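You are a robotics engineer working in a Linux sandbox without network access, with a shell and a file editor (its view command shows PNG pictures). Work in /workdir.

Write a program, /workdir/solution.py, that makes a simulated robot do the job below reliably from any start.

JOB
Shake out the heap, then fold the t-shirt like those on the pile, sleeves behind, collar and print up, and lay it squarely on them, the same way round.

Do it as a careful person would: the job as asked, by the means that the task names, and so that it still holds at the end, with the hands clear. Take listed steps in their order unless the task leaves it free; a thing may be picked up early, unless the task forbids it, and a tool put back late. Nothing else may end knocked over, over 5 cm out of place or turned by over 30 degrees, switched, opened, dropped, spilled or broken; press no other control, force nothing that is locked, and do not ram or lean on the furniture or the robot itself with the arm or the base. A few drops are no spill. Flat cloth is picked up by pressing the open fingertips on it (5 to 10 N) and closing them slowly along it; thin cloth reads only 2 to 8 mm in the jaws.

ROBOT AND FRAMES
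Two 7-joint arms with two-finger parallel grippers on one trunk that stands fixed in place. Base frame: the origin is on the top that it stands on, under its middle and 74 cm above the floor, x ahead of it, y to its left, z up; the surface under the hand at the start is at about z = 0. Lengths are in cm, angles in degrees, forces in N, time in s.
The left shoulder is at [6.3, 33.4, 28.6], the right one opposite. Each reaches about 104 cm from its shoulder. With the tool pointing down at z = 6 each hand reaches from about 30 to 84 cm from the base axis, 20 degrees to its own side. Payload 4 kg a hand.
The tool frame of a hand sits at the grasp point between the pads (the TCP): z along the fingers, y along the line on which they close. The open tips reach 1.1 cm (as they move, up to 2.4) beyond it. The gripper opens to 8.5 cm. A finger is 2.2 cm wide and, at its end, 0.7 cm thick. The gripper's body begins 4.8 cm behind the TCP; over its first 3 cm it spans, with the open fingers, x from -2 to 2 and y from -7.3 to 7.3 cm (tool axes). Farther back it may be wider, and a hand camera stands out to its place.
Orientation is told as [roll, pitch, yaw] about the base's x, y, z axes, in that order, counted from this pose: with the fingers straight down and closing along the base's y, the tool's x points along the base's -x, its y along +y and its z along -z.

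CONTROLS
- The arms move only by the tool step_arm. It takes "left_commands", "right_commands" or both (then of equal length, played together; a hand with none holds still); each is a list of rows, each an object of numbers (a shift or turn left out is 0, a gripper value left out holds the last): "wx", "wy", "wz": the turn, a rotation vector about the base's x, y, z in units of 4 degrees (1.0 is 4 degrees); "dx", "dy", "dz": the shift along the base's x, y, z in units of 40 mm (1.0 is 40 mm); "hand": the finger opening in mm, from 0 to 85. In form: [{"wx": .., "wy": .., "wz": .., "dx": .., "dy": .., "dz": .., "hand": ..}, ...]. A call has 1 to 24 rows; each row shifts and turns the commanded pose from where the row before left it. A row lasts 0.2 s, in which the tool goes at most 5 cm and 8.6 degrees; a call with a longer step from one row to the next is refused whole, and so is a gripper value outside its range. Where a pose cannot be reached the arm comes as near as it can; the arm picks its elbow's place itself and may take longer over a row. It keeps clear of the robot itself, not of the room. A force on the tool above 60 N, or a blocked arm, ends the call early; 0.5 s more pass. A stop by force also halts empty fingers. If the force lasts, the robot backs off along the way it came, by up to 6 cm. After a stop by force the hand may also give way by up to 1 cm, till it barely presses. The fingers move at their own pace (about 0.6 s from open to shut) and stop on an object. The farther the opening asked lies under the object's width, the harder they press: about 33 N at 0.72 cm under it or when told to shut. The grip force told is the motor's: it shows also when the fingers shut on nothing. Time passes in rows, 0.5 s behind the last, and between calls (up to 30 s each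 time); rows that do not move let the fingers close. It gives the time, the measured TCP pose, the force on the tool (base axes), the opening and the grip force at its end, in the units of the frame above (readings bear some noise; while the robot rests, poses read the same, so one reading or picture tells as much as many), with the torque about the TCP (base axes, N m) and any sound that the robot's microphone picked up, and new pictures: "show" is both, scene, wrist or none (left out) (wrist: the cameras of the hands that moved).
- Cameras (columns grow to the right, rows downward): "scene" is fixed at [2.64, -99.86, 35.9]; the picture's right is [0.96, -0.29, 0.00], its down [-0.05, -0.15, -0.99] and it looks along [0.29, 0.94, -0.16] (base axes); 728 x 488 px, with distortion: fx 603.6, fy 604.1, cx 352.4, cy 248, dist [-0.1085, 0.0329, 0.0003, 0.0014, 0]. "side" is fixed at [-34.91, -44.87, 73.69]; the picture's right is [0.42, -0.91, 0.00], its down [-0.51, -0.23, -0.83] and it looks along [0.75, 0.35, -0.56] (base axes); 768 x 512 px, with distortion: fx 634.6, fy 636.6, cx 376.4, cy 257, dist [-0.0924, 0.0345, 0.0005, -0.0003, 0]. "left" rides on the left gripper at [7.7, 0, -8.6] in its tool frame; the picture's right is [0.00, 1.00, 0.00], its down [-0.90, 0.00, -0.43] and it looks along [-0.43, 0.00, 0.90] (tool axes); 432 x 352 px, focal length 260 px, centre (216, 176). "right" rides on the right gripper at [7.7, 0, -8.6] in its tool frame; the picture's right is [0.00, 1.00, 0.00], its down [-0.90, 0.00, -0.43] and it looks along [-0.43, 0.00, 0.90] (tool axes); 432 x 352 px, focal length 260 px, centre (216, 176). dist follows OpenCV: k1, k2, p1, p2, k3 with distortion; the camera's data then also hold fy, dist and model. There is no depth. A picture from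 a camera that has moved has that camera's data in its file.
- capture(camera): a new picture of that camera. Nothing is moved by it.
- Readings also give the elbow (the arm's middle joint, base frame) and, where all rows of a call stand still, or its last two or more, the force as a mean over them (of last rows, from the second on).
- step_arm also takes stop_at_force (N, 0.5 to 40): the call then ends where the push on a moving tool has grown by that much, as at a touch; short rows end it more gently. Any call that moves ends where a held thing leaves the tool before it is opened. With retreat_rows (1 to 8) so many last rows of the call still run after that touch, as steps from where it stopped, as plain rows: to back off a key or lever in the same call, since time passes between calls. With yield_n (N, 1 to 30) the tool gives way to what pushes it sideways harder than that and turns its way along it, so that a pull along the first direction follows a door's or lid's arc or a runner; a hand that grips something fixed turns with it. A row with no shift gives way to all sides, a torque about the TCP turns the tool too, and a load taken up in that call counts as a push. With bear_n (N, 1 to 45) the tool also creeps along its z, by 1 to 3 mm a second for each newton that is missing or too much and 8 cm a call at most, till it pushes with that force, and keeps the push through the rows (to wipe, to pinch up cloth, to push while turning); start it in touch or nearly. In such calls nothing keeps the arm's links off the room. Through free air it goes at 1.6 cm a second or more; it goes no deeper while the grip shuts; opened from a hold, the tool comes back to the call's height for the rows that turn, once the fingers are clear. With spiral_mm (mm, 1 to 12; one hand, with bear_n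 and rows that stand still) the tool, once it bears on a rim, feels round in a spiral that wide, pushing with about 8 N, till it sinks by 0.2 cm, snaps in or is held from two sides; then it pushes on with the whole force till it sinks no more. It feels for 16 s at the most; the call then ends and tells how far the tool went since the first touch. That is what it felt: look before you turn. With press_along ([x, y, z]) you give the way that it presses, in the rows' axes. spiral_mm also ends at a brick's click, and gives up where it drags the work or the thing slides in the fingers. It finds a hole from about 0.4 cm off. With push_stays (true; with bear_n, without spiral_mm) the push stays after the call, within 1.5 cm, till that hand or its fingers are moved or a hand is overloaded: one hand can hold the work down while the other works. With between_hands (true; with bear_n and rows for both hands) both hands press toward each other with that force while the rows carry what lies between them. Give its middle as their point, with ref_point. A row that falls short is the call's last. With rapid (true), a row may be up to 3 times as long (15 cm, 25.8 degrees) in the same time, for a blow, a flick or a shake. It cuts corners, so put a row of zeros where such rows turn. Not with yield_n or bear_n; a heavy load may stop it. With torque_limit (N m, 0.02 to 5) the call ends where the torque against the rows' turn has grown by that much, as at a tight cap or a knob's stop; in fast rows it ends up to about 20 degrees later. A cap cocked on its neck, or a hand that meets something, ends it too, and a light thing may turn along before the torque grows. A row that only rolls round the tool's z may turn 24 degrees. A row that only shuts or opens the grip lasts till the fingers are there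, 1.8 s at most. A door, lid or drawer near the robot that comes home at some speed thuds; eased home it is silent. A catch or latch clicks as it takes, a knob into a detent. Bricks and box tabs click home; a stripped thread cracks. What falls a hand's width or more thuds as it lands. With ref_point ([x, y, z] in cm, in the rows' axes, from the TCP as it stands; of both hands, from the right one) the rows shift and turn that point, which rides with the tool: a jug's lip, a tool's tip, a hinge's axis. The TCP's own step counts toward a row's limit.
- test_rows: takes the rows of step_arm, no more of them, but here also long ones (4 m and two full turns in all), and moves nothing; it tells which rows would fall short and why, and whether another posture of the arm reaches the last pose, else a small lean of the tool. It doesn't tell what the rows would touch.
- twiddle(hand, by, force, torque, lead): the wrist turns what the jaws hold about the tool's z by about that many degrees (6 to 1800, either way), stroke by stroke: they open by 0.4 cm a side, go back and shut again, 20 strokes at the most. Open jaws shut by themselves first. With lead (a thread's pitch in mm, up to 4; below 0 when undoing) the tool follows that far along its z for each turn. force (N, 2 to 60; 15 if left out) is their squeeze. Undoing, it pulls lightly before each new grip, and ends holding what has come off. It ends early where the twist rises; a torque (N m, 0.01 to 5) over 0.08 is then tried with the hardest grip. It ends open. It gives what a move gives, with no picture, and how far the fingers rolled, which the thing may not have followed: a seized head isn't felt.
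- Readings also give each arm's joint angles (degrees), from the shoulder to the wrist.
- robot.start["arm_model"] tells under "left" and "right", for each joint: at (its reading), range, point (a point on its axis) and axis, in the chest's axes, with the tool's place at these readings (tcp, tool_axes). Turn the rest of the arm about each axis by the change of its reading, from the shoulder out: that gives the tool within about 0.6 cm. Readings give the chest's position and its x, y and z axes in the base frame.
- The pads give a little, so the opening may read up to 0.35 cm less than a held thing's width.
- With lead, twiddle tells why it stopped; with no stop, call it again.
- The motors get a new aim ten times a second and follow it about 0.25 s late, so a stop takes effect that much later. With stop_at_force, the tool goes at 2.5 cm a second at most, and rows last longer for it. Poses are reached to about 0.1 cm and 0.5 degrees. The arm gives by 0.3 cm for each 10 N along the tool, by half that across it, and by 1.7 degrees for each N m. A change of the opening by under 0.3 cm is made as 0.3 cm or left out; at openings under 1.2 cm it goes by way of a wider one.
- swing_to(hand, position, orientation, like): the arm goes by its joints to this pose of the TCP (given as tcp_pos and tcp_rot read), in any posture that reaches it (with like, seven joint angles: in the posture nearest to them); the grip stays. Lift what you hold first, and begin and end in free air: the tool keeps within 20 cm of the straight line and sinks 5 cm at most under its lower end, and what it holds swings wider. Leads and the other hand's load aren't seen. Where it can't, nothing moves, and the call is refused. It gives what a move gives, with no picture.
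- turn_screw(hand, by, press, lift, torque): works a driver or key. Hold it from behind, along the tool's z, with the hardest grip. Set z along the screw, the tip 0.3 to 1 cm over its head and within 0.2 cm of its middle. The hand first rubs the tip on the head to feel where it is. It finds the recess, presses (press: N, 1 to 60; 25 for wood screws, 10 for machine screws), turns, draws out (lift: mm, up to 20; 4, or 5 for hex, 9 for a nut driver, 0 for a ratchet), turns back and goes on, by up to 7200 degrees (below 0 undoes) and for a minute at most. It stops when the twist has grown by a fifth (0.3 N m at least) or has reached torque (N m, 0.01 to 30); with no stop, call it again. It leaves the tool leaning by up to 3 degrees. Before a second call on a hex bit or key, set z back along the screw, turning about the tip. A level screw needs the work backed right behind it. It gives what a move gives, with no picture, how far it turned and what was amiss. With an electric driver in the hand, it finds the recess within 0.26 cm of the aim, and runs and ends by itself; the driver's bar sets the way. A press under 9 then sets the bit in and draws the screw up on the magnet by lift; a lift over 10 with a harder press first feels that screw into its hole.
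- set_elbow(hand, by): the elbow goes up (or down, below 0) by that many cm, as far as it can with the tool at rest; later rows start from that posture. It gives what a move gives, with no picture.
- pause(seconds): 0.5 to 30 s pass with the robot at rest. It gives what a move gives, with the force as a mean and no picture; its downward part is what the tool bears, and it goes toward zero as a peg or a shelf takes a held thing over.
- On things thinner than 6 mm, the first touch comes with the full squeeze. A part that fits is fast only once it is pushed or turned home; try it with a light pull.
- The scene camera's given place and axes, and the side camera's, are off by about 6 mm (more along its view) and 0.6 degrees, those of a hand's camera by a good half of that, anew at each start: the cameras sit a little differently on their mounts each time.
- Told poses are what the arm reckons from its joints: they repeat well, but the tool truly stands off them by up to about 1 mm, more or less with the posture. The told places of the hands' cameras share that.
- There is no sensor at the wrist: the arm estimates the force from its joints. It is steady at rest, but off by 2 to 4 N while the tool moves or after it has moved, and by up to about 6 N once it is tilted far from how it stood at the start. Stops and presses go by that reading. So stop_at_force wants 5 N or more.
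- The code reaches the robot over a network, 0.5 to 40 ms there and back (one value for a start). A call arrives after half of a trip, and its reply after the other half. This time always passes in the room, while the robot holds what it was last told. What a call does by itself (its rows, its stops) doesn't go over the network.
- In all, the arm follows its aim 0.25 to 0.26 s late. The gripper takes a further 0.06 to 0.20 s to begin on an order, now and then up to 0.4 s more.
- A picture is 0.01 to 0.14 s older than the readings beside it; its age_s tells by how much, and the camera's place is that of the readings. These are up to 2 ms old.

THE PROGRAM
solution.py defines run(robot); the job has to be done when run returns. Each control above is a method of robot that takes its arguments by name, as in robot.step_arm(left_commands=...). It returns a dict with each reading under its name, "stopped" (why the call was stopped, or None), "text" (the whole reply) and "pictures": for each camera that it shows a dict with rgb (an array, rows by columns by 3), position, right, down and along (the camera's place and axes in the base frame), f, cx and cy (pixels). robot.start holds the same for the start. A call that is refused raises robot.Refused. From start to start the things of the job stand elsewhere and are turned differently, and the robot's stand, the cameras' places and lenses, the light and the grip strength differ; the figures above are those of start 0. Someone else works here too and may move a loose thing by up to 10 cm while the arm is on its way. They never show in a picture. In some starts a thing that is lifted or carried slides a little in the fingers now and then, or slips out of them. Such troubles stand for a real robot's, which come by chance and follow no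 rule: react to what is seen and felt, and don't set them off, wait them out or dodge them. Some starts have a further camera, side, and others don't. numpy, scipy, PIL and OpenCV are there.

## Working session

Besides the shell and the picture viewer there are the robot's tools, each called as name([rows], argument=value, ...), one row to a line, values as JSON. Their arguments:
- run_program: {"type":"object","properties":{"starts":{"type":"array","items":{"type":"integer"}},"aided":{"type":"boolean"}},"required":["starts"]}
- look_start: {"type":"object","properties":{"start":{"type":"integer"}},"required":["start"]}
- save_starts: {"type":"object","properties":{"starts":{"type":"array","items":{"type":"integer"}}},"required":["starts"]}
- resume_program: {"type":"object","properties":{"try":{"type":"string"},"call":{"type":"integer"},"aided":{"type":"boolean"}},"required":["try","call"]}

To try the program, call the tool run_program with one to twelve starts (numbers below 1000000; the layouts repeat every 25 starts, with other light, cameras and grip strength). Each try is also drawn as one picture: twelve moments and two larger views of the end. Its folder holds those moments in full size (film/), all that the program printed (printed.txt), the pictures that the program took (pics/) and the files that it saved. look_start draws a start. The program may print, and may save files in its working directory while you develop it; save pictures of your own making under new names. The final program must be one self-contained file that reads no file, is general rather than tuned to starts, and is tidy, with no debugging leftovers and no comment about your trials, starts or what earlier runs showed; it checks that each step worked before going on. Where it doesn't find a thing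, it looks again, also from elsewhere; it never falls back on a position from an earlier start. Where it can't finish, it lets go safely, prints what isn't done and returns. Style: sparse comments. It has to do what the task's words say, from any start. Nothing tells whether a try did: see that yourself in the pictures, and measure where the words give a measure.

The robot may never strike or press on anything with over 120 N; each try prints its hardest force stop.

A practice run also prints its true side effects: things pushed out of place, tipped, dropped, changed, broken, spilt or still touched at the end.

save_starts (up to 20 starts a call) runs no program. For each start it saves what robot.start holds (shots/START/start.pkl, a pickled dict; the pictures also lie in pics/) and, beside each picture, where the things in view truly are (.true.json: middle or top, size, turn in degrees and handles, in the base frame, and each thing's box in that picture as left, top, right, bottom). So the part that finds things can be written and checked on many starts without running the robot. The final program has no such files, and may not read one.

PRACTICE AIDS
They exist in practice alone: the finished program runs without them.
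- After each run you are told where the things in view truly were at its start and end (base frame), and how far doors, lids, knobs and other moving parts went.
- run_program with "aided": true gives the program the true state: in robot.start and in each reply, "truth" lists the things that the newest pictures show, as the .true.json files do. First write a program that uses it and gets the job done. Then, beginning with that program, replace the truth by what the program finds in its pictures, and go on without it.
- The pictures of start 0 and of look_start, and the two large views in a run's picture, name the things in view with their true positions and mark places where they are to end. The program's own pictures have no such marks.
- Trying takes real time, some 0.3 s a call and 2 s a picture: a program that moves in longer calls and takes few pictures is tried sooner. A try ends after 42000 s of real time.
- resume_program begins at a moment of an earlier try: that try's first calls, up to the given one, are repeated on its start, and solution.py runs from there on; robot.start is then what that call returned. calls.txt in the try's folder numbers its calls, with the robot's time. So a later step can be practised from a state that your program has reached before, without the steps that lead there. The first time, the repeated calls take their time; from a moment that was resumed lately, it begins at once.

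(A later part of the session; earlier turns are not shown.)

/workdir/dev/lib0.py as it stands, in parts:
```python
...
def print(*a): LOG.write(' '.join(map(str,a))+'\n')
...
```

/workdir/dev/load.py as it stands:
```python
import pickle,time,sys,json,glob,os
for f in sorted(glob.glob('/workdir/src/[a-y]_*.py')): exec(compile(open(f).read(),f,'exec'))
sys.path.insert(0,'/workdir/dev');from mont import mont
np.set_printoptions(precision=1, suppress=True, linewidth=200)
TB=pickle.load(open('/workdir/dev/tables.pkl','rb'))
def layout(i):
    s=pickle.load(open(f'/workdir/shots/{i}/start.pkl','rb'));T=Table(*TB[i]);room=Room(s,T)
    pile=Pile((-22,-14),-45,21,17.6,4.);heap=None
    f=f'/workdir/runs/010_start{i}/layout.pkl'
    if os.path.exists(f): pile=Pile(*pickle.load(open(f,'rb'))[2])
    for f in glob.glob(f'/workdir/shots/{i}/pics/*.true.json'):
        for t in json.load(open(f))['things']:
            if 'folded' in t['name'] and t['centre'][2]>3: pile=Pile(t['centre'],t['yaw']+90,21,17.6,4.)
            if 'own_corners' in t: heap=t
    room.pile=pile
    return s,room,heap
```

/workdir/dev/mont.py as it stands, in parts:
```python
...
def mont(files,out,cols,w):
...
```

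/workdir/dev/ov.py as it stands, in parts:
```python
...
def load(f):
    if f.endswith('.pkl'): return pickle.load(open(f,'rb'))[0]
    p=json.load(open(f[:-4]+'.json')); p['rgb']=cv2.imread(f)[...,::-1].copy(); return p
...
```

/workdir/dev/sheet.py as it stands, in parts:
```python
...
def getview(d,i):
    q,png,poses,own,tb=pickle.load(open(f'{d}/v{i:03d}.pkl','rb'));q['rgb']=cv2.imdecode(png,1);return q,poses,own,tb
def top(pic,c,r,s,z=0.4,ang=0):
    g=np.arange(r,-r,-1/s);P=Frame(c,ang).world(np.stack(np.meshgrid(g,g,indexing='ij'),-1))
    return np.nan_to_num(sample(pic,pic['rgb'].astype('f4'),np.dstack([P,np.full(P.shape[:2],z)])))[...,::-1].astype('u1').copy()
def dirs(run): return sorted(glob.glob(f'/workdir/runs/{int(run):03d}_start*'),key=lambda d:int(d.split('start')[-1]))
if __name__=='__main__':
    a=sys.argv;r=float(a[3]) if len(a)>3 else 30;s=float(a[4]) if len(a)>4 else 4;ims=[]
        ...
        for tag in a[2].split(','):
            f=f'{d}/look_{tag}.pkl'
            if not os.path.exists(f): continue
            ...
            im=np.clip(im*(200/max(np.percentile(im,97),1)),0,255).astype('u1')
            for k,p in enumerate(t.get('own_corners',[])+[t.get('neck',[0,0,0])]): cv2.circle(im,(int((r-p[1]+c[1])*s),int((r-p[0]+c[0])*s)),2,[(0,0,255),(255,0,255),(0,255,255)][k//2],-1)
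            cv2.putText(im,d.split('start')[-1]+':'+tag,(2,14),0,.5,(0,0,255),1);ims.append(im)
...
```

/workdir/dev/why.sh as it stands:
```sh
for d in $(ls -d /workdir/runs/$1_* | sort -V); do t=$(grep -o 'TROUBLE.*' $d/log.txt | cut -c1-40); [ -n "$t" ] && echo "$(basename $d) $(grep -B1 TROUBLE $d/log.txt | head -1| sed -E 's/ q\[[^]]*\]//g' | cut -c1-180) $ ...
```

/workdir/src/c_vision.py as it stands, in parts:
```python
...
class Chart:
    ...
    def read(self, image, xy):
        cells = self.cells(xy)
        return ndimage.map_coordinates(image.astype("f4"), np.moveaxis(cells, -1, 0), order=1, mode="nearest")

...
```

run_program(starts=[300,325,350,375,400,425,450,475,500,525,550,575], aided=true)

```text
start 300: the program ran to its end; ended at 131 s after 54 calls; force stops 0; side effects: none; picture: runs/013_start300/film.png
truly, at the start (base frame, cm): rumpled teal t-shirt middle [24.1, -11.3, 3.2], its own corners (two of the hem, then the upper outer ends) [[16.2, -11.8, 0.1], [23.4, -10.9, 0.1], [29.1, -21.1, 0.1], [18.5, -3.6, 0.1]], the middle of its top edge [32.5, -13.5, 0.5], 21% lying open
truly, at the end (base frame, cm): rumpled teal t-shirt middle [43.6, -0.3, 0.9], its own corners (two of the hem, then the upper outer ends) [[66.2, 2.6, 2.0], [65.0, 0.1, 1.5], [35.0, -2.9, 1.5], [35.8, 0.7, 3.0]], the middle of its top edge [23.9, -0.7, 0.2], 46% lying open; folded teal t-shirt middle [15.7, -56.9, 3.6], turned -79.0 degrees; folded teal t-shirt middle [15.7, -56.0, 1.5], turned -82.0 degrees; shirt board middle [15.4, -56.6, 0.3], turned -80.0 degrees

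start 325: the program ran to its end; ended at 123 s after 55 calls; force stops 0; side effects: none; picture: runs/013_start325/film.png
truly, at the start (base frame, cm): rumpled teal t-shirt middle [24.1, -11.3, 3.2], its own corners (two of the hem, then the upper outer ends) [[16.2, -11.8, 0.1], [23.4, -10.9, 0.1], [29.1, -21.1, 0.1], [18.5, -3.6, 0.1]], the middle of its top edge [32.5, -13.5, 0.5], 21% lying open; folded teal t-shirt middle [15.7, -56.9, 3.6], turned -79.0 degrees; folded teal t-shirt middle [15.7, -56.0, 1.5], turned -82.0 degrees; shirt board middle [15.4, -56.6, 0.3], turned -80.0 degrees
truly, at the end (base frame, cm): rumpled teal t-shirt middle [43.4, -1.0, 0.9], its own corners (two of the hem, then the upper outer ends) [[64.4, 3.8, 1.6], [64.2, 0.0, 1.4], [34.2, -5.7, 1.2], [34.7, -3.4, 3.6]], the middle of its top edge [23.9, -3.4, 0.2], 47% lying open; folded teal t-shirt middle [15.7, -56.9, 3.6], turned -79.0 degrees; folded teal t-shirt middle [15.7, -56.0, 1.5], turned -82.0 degrees; shirt board middle [15.4, -56.6, 0.3], turned -80.0 degrees

start 350: the program ran to its end; ended at 120 s after 55 calls; force stops 0; side effects: none; picture: runs/013_start350/film.png
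truly, at the start (base frame, cm): rumpled teal t-shirt middle [24.1, -11.3, 3.2], its own corners (two of the hem, then the upper outer ends) [[16.2, -11.8, 0.1], [23.4, -10.9, 0.1], [29.1, -21.1, 0.1], [18.5, -3.6, 0.1]], the middle of its top edge [32.5, -13.5, 0.5], 21% lying open; folded teal t-shirt middle [15.7, -56.9, 3.6], turned -79.0 degrees
truly, at the end (base frame, cm): rumpled teal t-shirt middle [43.8, -2.3, 0.9], its own corners (two of the hem, then the upper outer ends) [[65.6, 0.6, 1.9], [64.8, -3.3, 1.7], [35.0, -6.4, 1.3], [34.2, -1.4, 2.7]], the middle of its top edge [24.2, -2.7, 0.2], 46% lying open; folded teal t-shirt middle [15.7, -56.9, 3.6], turned -79.0 degrees; folded teal t-shirt middle [15.7, -56.0, 1.5], turned -82.0 degrees; shirt board middle [15.4, -56.6, 0.3], turned -80.0 degrees

start 375: the program crashed; ended at 89 s after 39 calls; force stops 0; side effects: none; picture: runs/013_start375/film.png
truly, at the start (base frame, cm): rumpled teal t-shirt middle [24.1, -11.3, 3.2], its own corners (two of the hem, then the upper outer ends) [[16.2, -11.8, 0.1], [23.4, -10.9, 0.1], [29.1, -21.1, 0.1], [18.5, -3.6, 0.1]], the middle of its top edge [32.5, -13.5, 0.5], 21% lying open; folded teal t-shirt middle [15.7, -56.9, 3.6], turned -79.0 degrees; folded teal t-shirt middle [15.7, -56.0, 1.5], turned -82.0 degrees; shirt board middle [15.4, -56.6, 0.3], turned -80.0 degrees
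truly, at the end (base frame, cm): rumpled teal t-shirt middle [42.8, 1.5, 0.6], its own corners (two of the hem, then the upper outer ends) [[65.2, 14.2, 0.4], [64.5, -0.4, 1.2], [33.9, -4.4, 1.3], [34.5, 18.2, 1.3]], the middle of its top edge [23.2, -2.5, 0.2], 70% lying open
Traceback (most recent call last):
  File "solution.py", line 931, in run
    v=x.look('3' if s>0 else '4',F.centre,pts=pts)
  File "solution.py", line 870, in look
    v=s.eyes.look_at(at(c,0) if pts is None else np.c_[pts,0*pts[:,0]],h);t=s.robot.truth
  File "solution.py", line 635, in look_at
    self.rig.bring({hand: station}, 85)
    ~~~~~~~~~~~~~~^^^^^^^^^^^^^^^^^^^^^
  File "solution.py", line 364, in bring
    self.travel({h: g for h, g in goals.items() if h in ways or np.linalg.norm(self.now(h)[:3] - g[:3]) > 2}, opening)
    ~~~~~~~~~~~^^^^^^^^^^^^^^^^^^^^^^^^^^^^^^^^^^^^^^^^^^^^^^^^^^^^^^^^^^^^^^^^^^^^^^^^^^^^^^^^^^^^^^^^^^^^^^^^^^^^^^^
  File "solution.py", line 328, in travel
    self.follow({hand: way[1:]}, opening=opening)
    ~~~~~~~~~~~^^^^^^^^^^^^^^^^^^^^^^^^^^^^^^^^^^
  File "solution.py", line 276, in follow
    if not self.play({h: self.rows(w, opening) for h, w in ways.items()}, **options):
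           ~~~~~~~~~^^^^^^^^^^^^^^^^^^^^^^^^^^^^^^^^^^^^^^^^^^^^^^^^^^^^^^^^^^^^^^^^
  File "solution.py", line 252, in play
    self.state = self.robot.step_arm(**{h + "_commands": r[i:i + size] for h, r in rows.items()}, **options)
                 ~~~~~~~~~~~~~~~~~~~^^^^^^^^^^^^^^^^^^^^^^^^^^^^^^^^^^^^^^^^^^^^^^^^^^^^^^^^^^^^^^^^^^^^^^^^
  File "solution.py", line 840, in call
    r = getattr(s.r, name)(**kw); s.n += 1; s.note(r)
Refused: row 17 steps farther than a row can; nothing moved

start 400: the program ran to its end; ended at 138 s after 60 calls; force stops 0; side effects: none; picture: runs/013_start400/film.png
truly, at the start (base frame, cm): rumpled teal t-shirt middle [24.1, -11.3, 3.2], its own corners (two of the hem, then the upper outer ends) [[16.2, -11.8, 0.1], [23.4, -10.9, 0.1], [29.1, -21.1, 0.1], [18.5, -3.6, 0.1]], the middle of its top edge [32.5, -13.5, 0.5], 21% lying open; folded teal t-shirt middle [15.7, -56.9, 3.6], turned -79.0 degrees
truly, at the end (base frame, cm): rumpled teal t-shirt middle [42.1, -1.1, 0.8], its own corners (two of the hem, then the upper outer ends) [[64.3, 2.6, 2.1], [62.7, -0.4, 1.9], [31.6, -7.6, 1.4], [34.1, 2.1, 1.1]], the middle of its top edge [22.7, -2.2, 0.2], 47% lying open; folded teal t-shirt middle [15.7, -56.9, 3.6], turned -79.0 degrees; folded teal t-shirt middle [15.7, -56.0, 1.5], turned -82.0 degrees; shirt board middle [15.4, -56.6, 0.3], turned -80.0 degrees

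start 425: the program crashed; ended at 123 s after 51 calls; force stops 0; side effects: none; picture: runs/013_start425/film.png
truly, at the start (base frame, cm): rumpled teal t-shirt middle [24.1, -11.3, 3.2], its own corners (two of the hem, then the upper outer ends) [[16.2, -11.8, 0.1], [23.4, -10.9, 0.1], [29.1, -21.1, 0.1], [18.5, -3.6, 0.1]], the middle of its top edge [32.5, -13.5, 0.5], 21% lying open; folded teal t-shirt middle [15.7, -56.9, 3.6], turned -79.0 degrees; folded teal t-shirt middle [15.7, -56.0, 1.5], turned -82.0 degrees
truly, at the end (base frame, cm): rumpled teal t-shirt middle [34.5, 2.5, 0.7], its own corners (two of the hem, then the upper outer ends) [[57.0, 14.3, 2.2], [55.6, -2.5, 1.5], [27.4, -1.6, 2.7], [26.0, 17.4, 0.8]], the middle of its top edge [14.5, -1.0, 0.2], 70% lying open
Traceback (most recent call last):
  File "solution.py", line 931, in run
    v=x.look('3' if s>0 else '4',F.centre,pts=pts)
  File "solution.py", line 870, in look
    v=s.eyes.look_at(at(c,0) if pts is None else np.c_[pts,0*pts[:,0]],h);t=s.robot.truth
  File "solution.py", line 635, in look_at
    self.rig.bring({hand: station}, 85)
    ~~~~~~~~~~~~~~^^^^^^^^^^^^^^^^^^^^^
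  File "solution.py", line 364, in bring
    self.travel({h: g for h, g in goals.items() if h in ways or np.linalg.norm(self.now(h)[:3] - g[:3]) > 2}, opening)
    ~~~~~~~~~~~^^^^^^^^^^^^^^^^^^^^^^^^^^^^^^^^^^^^^^^^^^^^^^^^^^^^^^^^^^^^^^^^^^^^^^^^^^^^^^^^^^^^^^^^^^^^^^^^^^^^^^^
  File "solution.py", line 328, in travel
    self.follow({hand: way[1:]}, opening=opening)
    ~~~~~~~~~~~^^^^^^^^^^^^^^^^^^^^^^^^^^^^^^^^^^
  File "solution.py", line 276, in follow
    if not self.play({h: self.rows(w, opening) for h, w in ways.items()}, **options):
           ~~~~~~~~~^^^^^^^^^^^^^^^^^^^^^^^^^^^^^^^^^^^^^^^^^^^^^^^^^^^^^^^^^^^^^^^^
  File "solution.py", line 252, in play
    self.state = self.robot.step_arm(**{h + "_commands": r[i:i + size] for h, r in rows.items()}, **options)
                 ~~~~~~~~~~~~~~~~~~~^^^^^^^^^^^^^^^^^^^^^^^^^^^^^^^^^^^^^^^^^^^^^^^^^^^^^^^^^^^^^^^^^^^^^^^^
  File "solution.py", line 840, in call
    r = getattr(s.r, name)(**kw); s.n += 1; s.note(r)
Refused: row 7 steps farther than a row can; nothing moved

start 450: the program ran to its end; ended at 126 s after 55 calls; force stops 0; side effects: none; picture: runs/013_start450/film.png
truly, at the start (base frame, cm): rumpled teal t-shirt middle [24.1, -11.3, 3.2], its own corners (two of the hem, then the upper outer ends) [[16.2, -11.8, 0.1], [23.4, -10.9, 0.1], [29.1, -21.1, 0.1], [18.5, -3.6, 0.1]], the middle of its top edge [32.5, -13.5, 0.5], 21% lying open; folded teal t-shirt middle [15.8, -56.9, 3.6], turned -79.0 degrees; folded teal t-shirt middle [15.7, -56.0, 1.5], turned -82.0 degrees; shirt board middle [15.4, -56.6, 0.3], turned -80.0 degrees
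truly, at the end (base frame, cm): rumpled teal t-shirt middle [35.5, 1.8, 0.9], its own corners (two of the hem, then the upper outer ends) [[56.3, 7.1, 1.9], [55.7, 2.2, 0.8], [27.3, 1.9, 0.7], [28.8, 5.1, 2.0]], the middle of its top edge [17.5, 0.4, 0.7], 52% lying open

start 475: the program ran to its end; ended at 138 s after 54 calls; force stops 0; side effects: none; picture: runs/013_start475/film.png
truly, at the start (base frame, cm): rumpled teal t-shirt middle [24.1, -11.3, 3.2], its own corners (two of the hem, then the upper outer ends) [[16.2, -11.8, 0.1], [23.4, -10.9, 0.1], [29.1, -21.1, 0.1], [18.5, -3.6, 0.1]], the middle of its top edge [32.5, -13.5, 0.5], 21% lying open; folded teal t-shirt middle [15.8, -56.9, 3.6], turned -79.0 degrees; folded teal t-shirt middle [15.7, -56.0, 1.5], turned -82.0 degrees
truly, at the end (base frame, cm): rumpled teal t-shirt middle [28.7, -0.5, 1.3], its own corners (two of the hem, then the upper outer ends) [[48.4, 0.8, 1.1], [45.0, -3.3, 1.8], [26.2, 0.1, 2.8], [19.0, -2.9, 1.8]], the middle of its top edge [26.6, -0.6, 0.6], 37% lying open; folded teal t-shirt middle [15.8, -56.9, 3.6], turned -79.0 degrees; folded teal t-shirt middle [15.7, -56.0, 1.5], turned -82.0 degrees; shirt board middle [15.4, -56.6, 0.3], turned -80.0 degrees

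start 500: the program ran to its end; ended at 126 s after 57 calls; force stops 0; side effects: none; picture: runs/013_start500/film.png
truly, at the start (base frame, cm): rumpled teal t-shirt middle [24.1, -11.3, 3.2], its own corners (two of the hem, then the upper outer ends) [[16.2, -11.8, 0.1], [23.4, -10.9, 0.1], [29.1, -21.1, 0.1], [18.5, -3.6, 0.1]], the middle of its top edge [32.5, -13.5, 0.5], 21% lying open; folded teal t-shirt middle [15.7, -56.9, 3.6], turned -79.0 degrees; folded teal t-shirt middle [15.7, -56.0, 1.5], turned -82.0 degrees; shirt board middle [15.4, -56.6, 0.3], turned -80.0 degrees
truly, at the end (base frame, cm): rumpled teal t-shirt middle [43.5, -0.1, 0.9], its own corners (two of the hem, then the upper outer ends) [[65.9, 3.2, 1.1], [64.6, 0.3, 0.9], [33.4, -3.2, 1.9], [35.7, -3.6, 2.7]], the middle of its top edge [24.2, -1.6, 0.2], 47% lying open; folded teal t-shirt middle [15.7, -56.9, 3.6], turned -79.0 degrees; folded teal t-shirt middle [15.7, -56.0, 1.5], turned -82.0 degrees; shirt board middle [15.4, -56.6, 0.3], turned -80.0 degrees

start 525: the program ran to its end; ended at 120 s after 53 calls; force stops 0; side effects: none; picture: runs/013_start525/film.png
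truly, at the start (base frame, cm): rumpled teal t-shirt middle [24.1, -11.3, 3.2], its own corners (two of the hem, then the upper outer ends) [[16.2, -11.8, 0.1], [23.4, -10.9, 0.1], [29.1, -21.1, 0.1], [18.5, -3.6, 0.1]], the middle of its top edge [32.5, -13.5, 0.5], 21% lying open; folded teal t-shirt middle [15.8, -56.9, 3.6], turned -79.0 degrees; folded teal t-shirt middle [15.7, -56.0, 1.5], turned -82.0 degrees; shirt board middle [15.4, -56.6, 0.3], turned -80.0 degrees
truly, at the end (base frame, cm): rumpled teal t-shirt middle [43.6, -1.0, 0.9], its own corners (two of the hem, then the upper outer ends) [[66.0, 2.2, 2.2], [64.4, -1.0, 1.8], [33.7, -5.2, 2.0], [35.9, 1.3, 2.2]], the middle of its top edge [24.0, -2.3, 0.2], 47% lying open; folded teal t-shirt middle [15.8, -56.9, 3.6], turned -79.0 degrees; folded teal t-shirt middle [15.7, -56.0, 1.5], turned -82.0 degrees; shirt board middle [15.4, -56.6, 0.3], turned -80.0 degrees

start 550: the program ran to its end; ended at 160 s after 71 calls; force stops 0; side effects: none; picture: runs/013_start550/film.png
truly, at the start (base frame, cm): rumpled teal t-shirt middle [24.1, -11.3, 3.2], its own corners (two of the hem, then the upper outer ends) [[16.2, -11.8, 0.1], [23.4, -10.9, 0.1], [29.1, -21.1, 0.1], [18.5, -3.6, 0.1]], the middle of its top edge [32.5, -13.5, 0.5], 21% lying open; folded teal t-shirt middle [15.7, -56.9, 3.6], turned -79.0 degrees; folded teal t-shirt middle [15.7, -56.0, 1.5], turned -82.0 degrees
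truly, at the end (base frame, cm): rumpled teal t-shirt middle [39.6, -3.3, 0.8], its own corners (two of the hem, then the upper outer ends) [[62.2, -1.4, 1.6], [60.3, -3.7, 1.3], [30.7, -3.7, 1.1], [31.3, -1.1, 2.8]], the middle of its top edge [20.0, -3.2, 0.2], 48% lying open; folded teal t-shirt middle [15.7, -56.9, 3.6], turned -79.0 degrees; folded teal t-shirt middle [15.7, -56.0, 1.5], turned -82.0 degrees; shirt board middle [15.4, -56.6, 0.3], turned -80.0 degrees

start 575: the program ran to its end; ended at 131 s after 57 calls; force stops 0; side effects: none; picture: runs/013_start575/film.png
truly, at the start (base frame, cm): rumpled teal t-shirt middle [24.1, -11.3, 3.2], its own corners (two of the hem, then the upper outer ends) [[16.2, -11.8, 0.1], [23.4, -10.9, 0.1], [29.1, -21.1, 0.1], [18.5, -3.6, 0.1]], the middle of its top edge [32.5, -13.5, 0.5], 21% lying open
truly, at the end (base frame, cm): rumpled teal t-shirt middle [43.3, -1.1, 0.8], its own corners (two of the hem, then the upper outer ends) [[65.0, 1.8, 1.2], [64.9, -3.8, 1.6], [34.4, -14.1, 0.7], [33.7, 10.6, 0.9]], the middle of its top edge [23.5, -1.7, 0.5], 55% lying open; folded teal t-shirt middle [15.7, -56.9, 3.6], turned -79.0 degrees; folded teal t-shirt middle [15.7, -56.0, 1.5], turned -82.0 degrees; shirt board middle [15.4, -56.6, 0.3], turned -80.0 degrees
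```

```bash
cd /workdir; bash dev/why.sh 013; for d in $(ls -d runs/013_* | sort -V); do echo "${d##*start} $(grep LOOK $d/log.txt | awk '{printf "%s:%s/%s ",$2,$(NF-1),$NF}')"; done; python3 dev/sheet.py 13 2,2b,4 27 4 7
```

```text
300 1:0.64/3.5 2:0.94/3.0 3:0.69/3.6 4:0.46/4.6 
325 1:0.64/3.6 2:0.94/2.7 3:0.69/4.1 4:0.47/5.1 
350 1:0.63/3.5 2:0.94/3.4 3:0.7/3.9 4:0.46/5.0 
375 1:0.64/3.4 2:0.93/3.4 
400 1:0.63/3.7 2:0.92/3.0 3:0.7/3.4 4:0.47/3.5 
425 1:0.65/3.4 2:0.94/3.3 2b:0.93/2.9 
450 1:0.63/3.2 2:0.85/3.7 3:0.68/3.6 4:0.52/3.8 
475 1:0.63/3.6 2:0.7/3.3 3:0.55/5.1 4:0.37/4.6 
500 1:0.64/3.2 2:0.93/3.4 3:0.69/3.8 4:0.47/4.0 
525 1:0.63/3.7 2:0.94/3.1 3:0.68/4.0 4:0.47/4.7 
550 1:0.62/3.4 2:0.92/3.0 2b:0.93/2.6 3:0.69/2.8 4:0.48/5.0 
575 1:0.64/3.8 2:0.93/3.3 3:0.74/2.8 4:0.55/2.7 
```

View /workdir/dev/a.png

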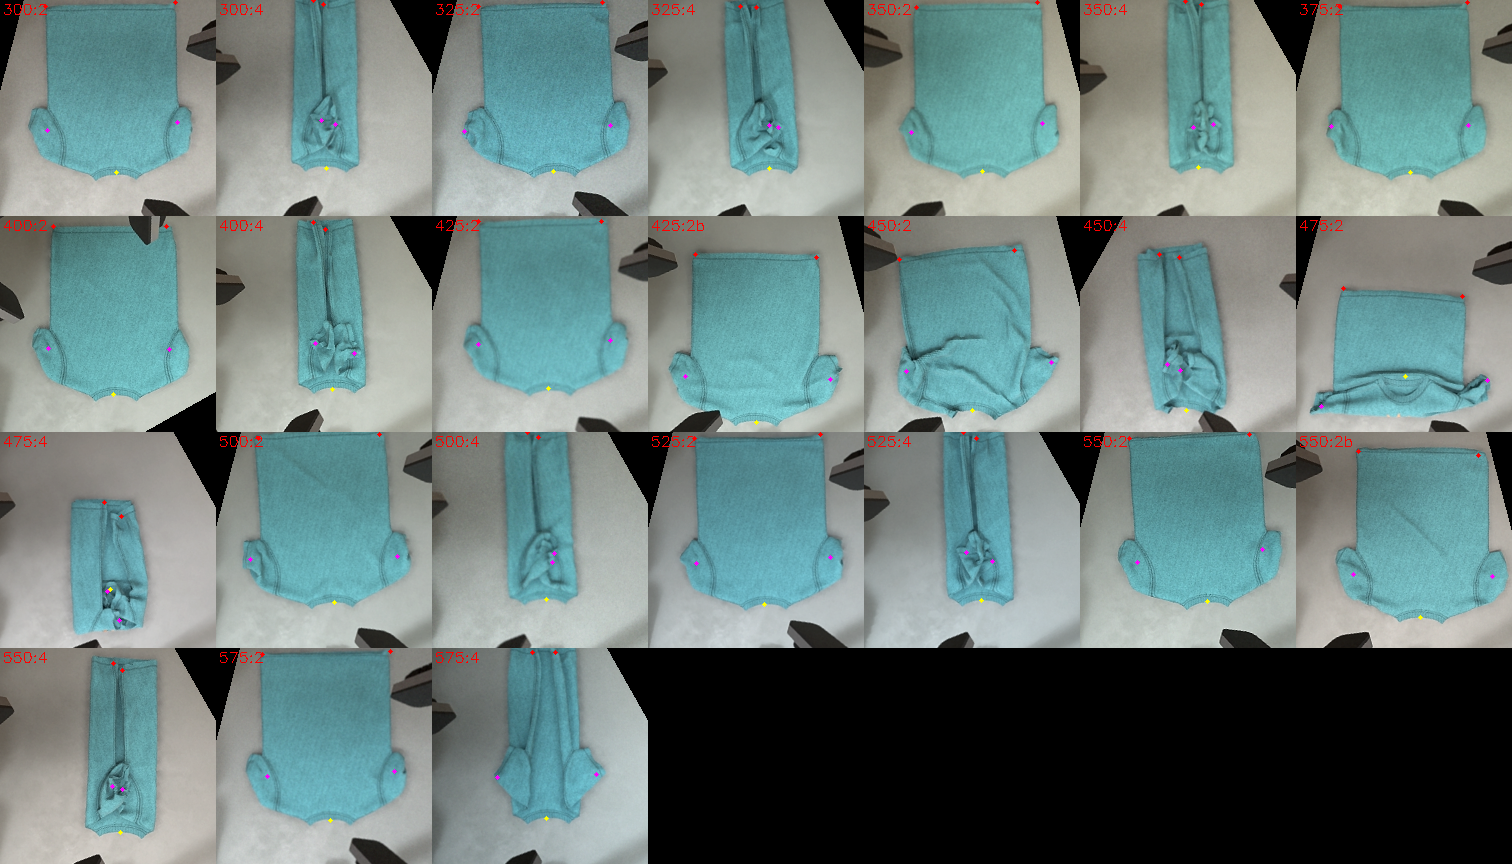

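```bash
cd /workdir && python3 - <<'EOF'
exec(open('dev/sheet.py').read().split("if __name__")[0])
ims=[]
for n,tag in ((300,'1'),(300,'2'),(325,'2'),(425,'2b'),(575,'2'),(575,'4')):
    d=f'runs/013_start{n}';i,t,c=pickle.load(open(f'{d}/look_{tag}.pkl','rb'));print(n,tag,t['own_corners'][2:])
    for k in (2,3):
        p=np.array(t['own_corners'][k]);im=top(getview(d,i)[0],p[:2],10,12,1.0);im=np.clip((im.astype('f4')-30)*1.7,0,255).astype('u1');cv2.circle(im,(120,120),2,(255,0,255),-1);cv2.putText(im,f'{n}:{tag}',(2,14),0,.5,(0,0,255),1);ims.append(im)
mont(ims,'dev/a.png',6,240)
EOF
```

```text
300 1 [[25.1, -20.5, 0.8], [26.0, 20.9, 1.2]]
300 2 [[35.4, -17.4, 0.5], [33.5, 15.2, 1.1]]
325 2 [[34.7, -17.7, 0.7], [33.2, 18.9, 1.2]]
425 2b [[25.2, -18.5, 1.2], [25.8, 17.6, 0.9]]
575 2 [[35.1, -17.6, 0.8], [33.9, 14.2, 0.8]]
575 4 [[34.4, -14.1, 0.7], [33.7, 10.6, 0.9]]
```

View /workdir/dev/a.png

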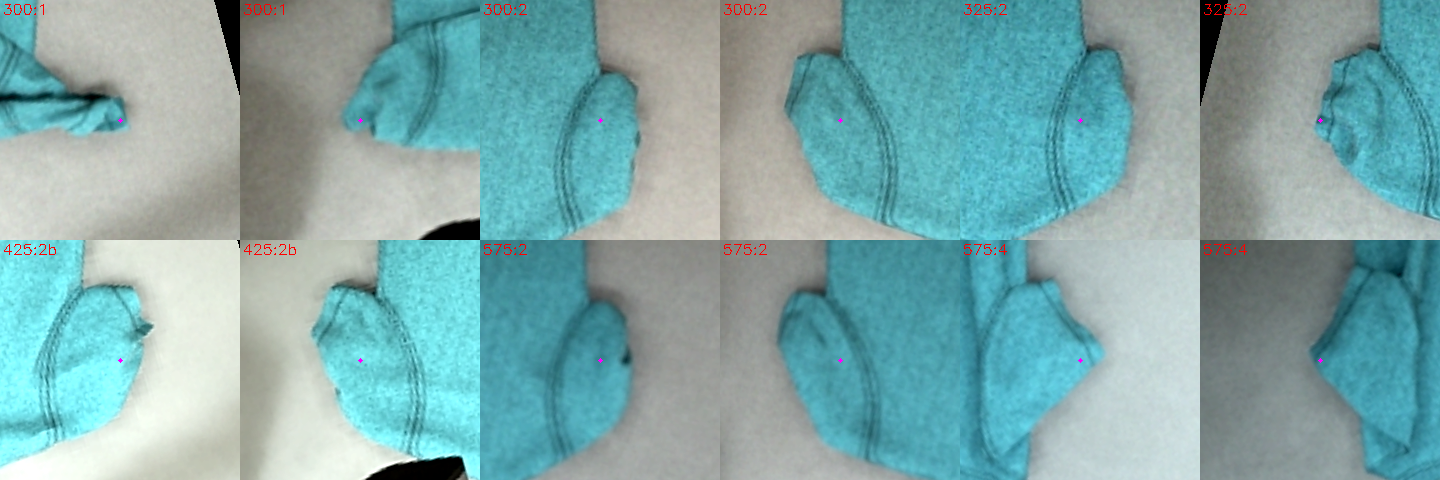

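```bash
cd /workdir; ls; wc -l src/*.py dev/*.py; cat src/a_core.py
```

```text
__pycache__
build.sh
dev
pics
runs
shots
solution.py
src
start0
  225 src/a_core.py
  139 src/b_motion.py
  232 src/c_vision.py
   81 src/d_look.py
   95 src/e_plan.py
   50 src/f_hands.py
   37 src/z_dev.py
   15 dev/e1.py
   19 dev/e2.py
   32 dev/e3.py
    7 dev/e4.py
    9 dev/e5.py
   45 dev/e6.py
   54 dev/e7.py
   29 dev/fake.py
   35 dev/kin0.py
   14 dev/layouts.py
   54 dev/lib0.py
   16 dev/load.py
   15 dev/mont.py
   36 dev/ortho.py
   20 dev/ov.py
   20 dev/sheet.py
   11 dev/t.py
   48 dev/tablefit.py
   20 dev/x_common.py
 1358 total
"""Shake out a t-shirt, fold it and lay it on the pile. Lengths in cm, angles in degrees, base frame."""
import itertools

import cv2
import numpy as np
from scipy import ndimage
from scipy.spatial.transform import Rotation

HANDS = ("left", "right")
OTHER = {"left": "right", "right": "left"}
UP = np.array([0.0, 0.0, 1.0])
DOWN_POSE = np.diag([-1.0, 1.0, -1.0])
CAMERA_AT = np.array([7.7, 0.0, -8.6])
CAMERA_AXES = np.array([[0.0, 1.0, 0.0], [-0.903, 0.0, -0.43], [-0.43, 0.0, 0.903]])  # right, down, along
CEILING = 78.5  # underside of the wall cupboard, less a margin
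TABLE_SIZE = (80.0, 120.0)


class Trouble(Exception):
    """A step did not work; look again and choose anew."""


# ---------------------------------------------------------------- geometry

def unit(v):
    v = np.asarray(v, float)
    return v / max(np.linalg.norm(v), 1e-9)


def heading(angle):
    return np.array([np.cos(np.radians(angle)), np.sin(np.radians(angle))])


def bearing(v):
    return float(np.degrees(np.arctan2(v[1], v[0])))


def wrap(angle):
    return (angle + 180.0) % 360.0 - 180.0


def across(v):
    return np.array([-v[1], v[0]])


def at(xy, z):
    return np.array([xy[0], xy[1], z], float)


def about(axis, angle):
    """Rotation matrices about axis 1 (y) or 2 (z) for an array of angles in radians."""
    i, j = ((2, 0), (0, 1))[axis - 1]
    m = np.zeros(np.shape(angle) + (3, 3))
    m[..., axis, axis] = 1
    m[..., i, i] = m[..., j, j] = np.cos(angle)
    m[..., j, i] = np.sin(angle)
    m[..., i, j] = -m[..., j, i]
    return m


def pose(xy, z, yaw, lean=(0.0, 0.0)):
    """A hand pose: the TCP, the bearing of the camera's side, and how far the hand leans toward x and y."""
    return np.array([xy[0], xy[1], z, yaw, lean[0], lean[1]], float)


def tool_axes(poses):
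    poses = np.atleast_2d(poses)
    tip = np.stack([-poses[:, 5], poses[:, 4], 0 * poses[:, 4]], 1)
    return (Rotation.from_rotvec(tip, degrees=True).as_matrix()
            @ about(2, np.radians(poses[:, 3])) @ np.diag([1.0, -1.0, -1.0]))


def poses_of(points, axes):
    back = -axes[:, :, 2]
    slope = np.hypot(back[:, 0], back[:, 1])
    lean = back[:, :2] * (np.degrees(np.arctan2(slope, back[:, 2])) / np.maximum(slope, 1e-9))[:, None]
    upright = Rotation.from_rotvec(np.c_[lean[:, 1], -lean[:, 0], 0 * slope], degrees=True).as_matrix() @ axes
    yaw = np.degrees(np.unwrap(np.arctan2(upright[:, 1, 0], upright[:, 0, 0])))
    return np.c_[points, yaw, lean]


def in_rows(ways, step=4.8, turn=8.2):
    """Cuts ways (hand -> equally many poses) into equally many steps, each short enough for a row."""
    ways = {h: np.asarray(w, float) for h, w in ways.items()}
    cost = 1e-6
    for way in ways.values():
        d = np.diff(way, axis=0)
        spin = np.linalg.norm(d[:, 3:], axis=1)
        cost = np.maximum(cost, np.maximum(np.linalg.norm(d[:, :3], axis=1) / step, spin / turn))
    knots = np.r_[0, np.cumsum(cost)]
    t = np.linspace(0, knots[-1], int(np.ceil(knots[-1])) + 1)
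    return {h: np.stack([np.interp(t, knots, c) for c in w.T], 1) for h, w in ways.items()}


def from_segment(points, a, b):
    a, b = np.asarray(a, float), np.asarray(b, float)
    t = np.clip((points - a) @ (b - a) / ((b - a) @ (b - a)), 0, 1)
    return np.linalg.norm(points - a - t[..., None] * (b - a), axis=-1)


class Frame:
    """A place and a bearing on the table; u runs along the bearing, v to its left."""

    def __init__(self, centre, angle):
        self.centre, self.angle = np.array(centre[:2], float), float(angle)
        self.u, self.v = heading(angle), heading(angle + 90)

    def world(self, uv):
        return self.centre + np.asarray(uv, float) @ np.array([self.u, self.v])

    def local(self, xy):
        return (np.asarray(xy, float)[..., :2] - self.centre) @ np.array([self.u, self.v]).T


class Table(Frame):
    """u points at the wall; the origin is the far left corner."""

    def from_wall(self, points):
        return -self.local(points)[..., 0]

    def inside(self, points):
        uv = self.local(points)
        return np.minimum(-uv, uv + TABLE_SIZE).min(-1)


# ---------------------------------------------------------------- the arms

class Arm:
    """Elbow-up kinematics of one arm and a model of its bulk as balls."""

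    HAND = np.array([[0, 0, -31, 5], [0, 0, -25, 4.6], [0, 0, -19, 4.2], [0, 0, -14, 4.2], [0, 0, -9, 4.2],
                     [7.7, 0, -9, 2.2], [5.5, 2.6, -14, 2.6], [5.5, -2.6, -14, 2.6], [-5, 0, -9, 2.2],
                     [0, 4.6, -6, 2.4], [0, -4.6, -6, 2.4], [0, 1.5, -1, 1.6], [0, -1.5, -1, 1.6]], float)
    UPPER, FORE = np.array([0.3, 0.55, 0.8, 1.0]), np.array([0.25, 0.5, 0.75])
    RADII = np.r_[5.5, 5.5, 6, 6.5, 5.5, 5, 4.6, HAND[:, 3]]
    LIMITS = np.array([[-170, -120, 5, -170, -114, -168], [170, 120, 143.5, 170, 114, 168]], float)

    def __init__(self, start, hand):
        model = start["arm_model"][hand]
        points = np.array(model["point"]) + start["chest position"]
        self.shoulder = at(points[0], points[1][2])
        self.upper = np.linalg.norm(points[3] - points[1])
        self.fore = np.linalg.norm(points[5] - points[3])
        self.tool = np.linalg.norm(np.array(model["tcp"]) - model["point"][5])

    def joints(self, poses):
        """Swing, shoulder, elbow and the three wrist angles, with the axes of the tool."""
        poses = np.atleast_2d(poses)
        axes = tool_axes(poses)
        v = poses[:, :3] - self.tool * axes[:, :, 2] - self.shoulder
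        swing = np.arctan2(v[:, 1], v[:, 0])
        bend = ((v ** 2).sum(1) - self.upper ** 2 - self.fore ** 2) / (2 * self.upper * self.fore)
        elbow = np.arccos(np.clip(bend, -1, 1))
        lift = (np.arctan2(np.hypot(v[:, 0], v[:, 1]), v[:, 2])
                - np.arctan2(self.fore * np.sin(elbow), self.upper + self.fore * np.cos(elbow)))
        m = np.swapaxes(about(2, swing) @ about(1, lift + elbow), 1, 2) @ axes * [-1, -1, 1]
        s = np.where(m[:, 0, 2] < 0, -1, 1)
        wrist = (np.arctan2(s * m[:, 1, 2], s * m[:, 0, 2]), s * np.arccos(np.clip(m[:, 2, 2], -1, 1)),
                 np.arctan2(s * m[:, 2, 1], -s * m[:, 2, 0]))
        return np.degrees(np.stack([swing, lift, elbow, *wrist], 1)), axes

    def poses(self, q):
        q = np.radians(q)
        upper = about(2, q[:, 0]) @ about(1, q[:, 1])
        fore = upper @ about(1, q[:, 2])
        axes = fore @ about(2, q[:, 3]) @ about(1, q[:, 4]) @ about(2, q[:, 5]) * [-1, -1, 1]
        tcp = self.shoulder + self.upper * upper[:, :, 2] + self.fore * fore[:, :, 2] + self.tool * axes[:, :, 2]
        return poses_of(tcp, axes)

    def body(self, poses):
        """The balls' centres and the joints' slack, counted so that it compares with a clearance in cm."""
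        poses = np.atleast_2d(poses)
        q, axes = self.joints(poses)
        r = np.radians(q)
        elbow = self.shoulder + self.upper * (about(2, r[:, 0]) @ about(1, r[:, 1]))[:, :, 2]
        hand = poses[:, None, :3] + np.einsum("nij,kj->nki", axes, self.HAND[:, :3])
        upper = self.shoulder + self.UPPER[:, None] * (elbow - self.shoulder)[:, None]
        fore = elbow[:, None] + self.FORE[:, None] * (hand[:, 0] - elbow)[:, None]
        slack = np.minimum(q - self.LIMITS[0], self.LIMITS[1] - q).min(1) * 0.6
        stretch = self.upper + self.fore - 1.0 - np.linalg.norm(hand[:, 0] - self.shoulder, axis=1)
        return np.concatenate([upper, fore, hand], 1), np.minimum(slack, stretch), q


class Room:
    """Knows how much room the arms have."""

    FIXED = [((0, 0, 11), (-15.5, 0, 72), 2.0), ((-15.5, 0, 72), (-15.5, 0, 110), 3.0),
             ((-8, 0, 10.5), (5, 0, 10.5), 3.0), ((0, 0, 0), (0, 0, 4), 4.8)]
    GAP = 2.5

    def __init__(self, start, table):
        self.arms = {h: Arm(start, h) for h in HANDS}
        self.table = table
        self.pile = None

    def alone(self, hand, poses):
        """The room to spare at each pose, without regard to the other arm; also the balls and joints."""
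        balls, spare, q = self.arms[hand].body(poses)
        radii = Arm.RADII
        gaps = [self.table.from_wall(balls) - radii - self.GAP, 3 * (CEILING - balls[..., 2] - radii)]
        gaps += [from_segment(balls, a, b) - r - radii - self.GAP for a, b, r in self.FIXED]
        for h, arm in self.arms.items():
            gap = from_segment(balls, at(arm.shoulder, 0), arm.shoulder) - 6.0 - radii - self.GAP
            gaps.append(np.where(np.arange(len(radii)) < (8 if h == hand else 0), 99, gap))
        low = 3 * (balls[..., 2] - radii - 0.5)
        gaps.append(np.where(radii > 2, low, 99))
        beyond = self.table.local(balls)[..., 1] + TABLE_SIZE[1] - radii
        gaps.append(beyond + 5)
        return np.minimum(spare, np.min(gaps, axis=(0, 2))), balls, q

    def apart(self, a, b):
        squares = (a * a).sum(-1)[..., None] + (b * b).sum(-1)[..., None, :] - 2 * a @ np.swapaxes(b, -1, -2)
        return (np.sqrt(np.abs(squares)) - Arm.RADII[:, None] - Arm.RADII).min((-1, -2)) - self.GAP

    def spare(self, ways, moving=True):
        """The least room along ways (hand -> poses, or one pose for a hand at rest)."""
        least, balls = 99.0, []
        for hand, way in ways.items():
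            room, b, q = self.alone(hand, way)
            balls.append(b)
            if len(room) > 1 or not moving:
                least = min(least, room.min())
            if moving and len(q) > 1 and np.abs(np.diff(q, axis=0)).max() > 45:
                return -50.0
        return min(least, self.apart(*balls).min()) if len(balls) == 2 else least
```

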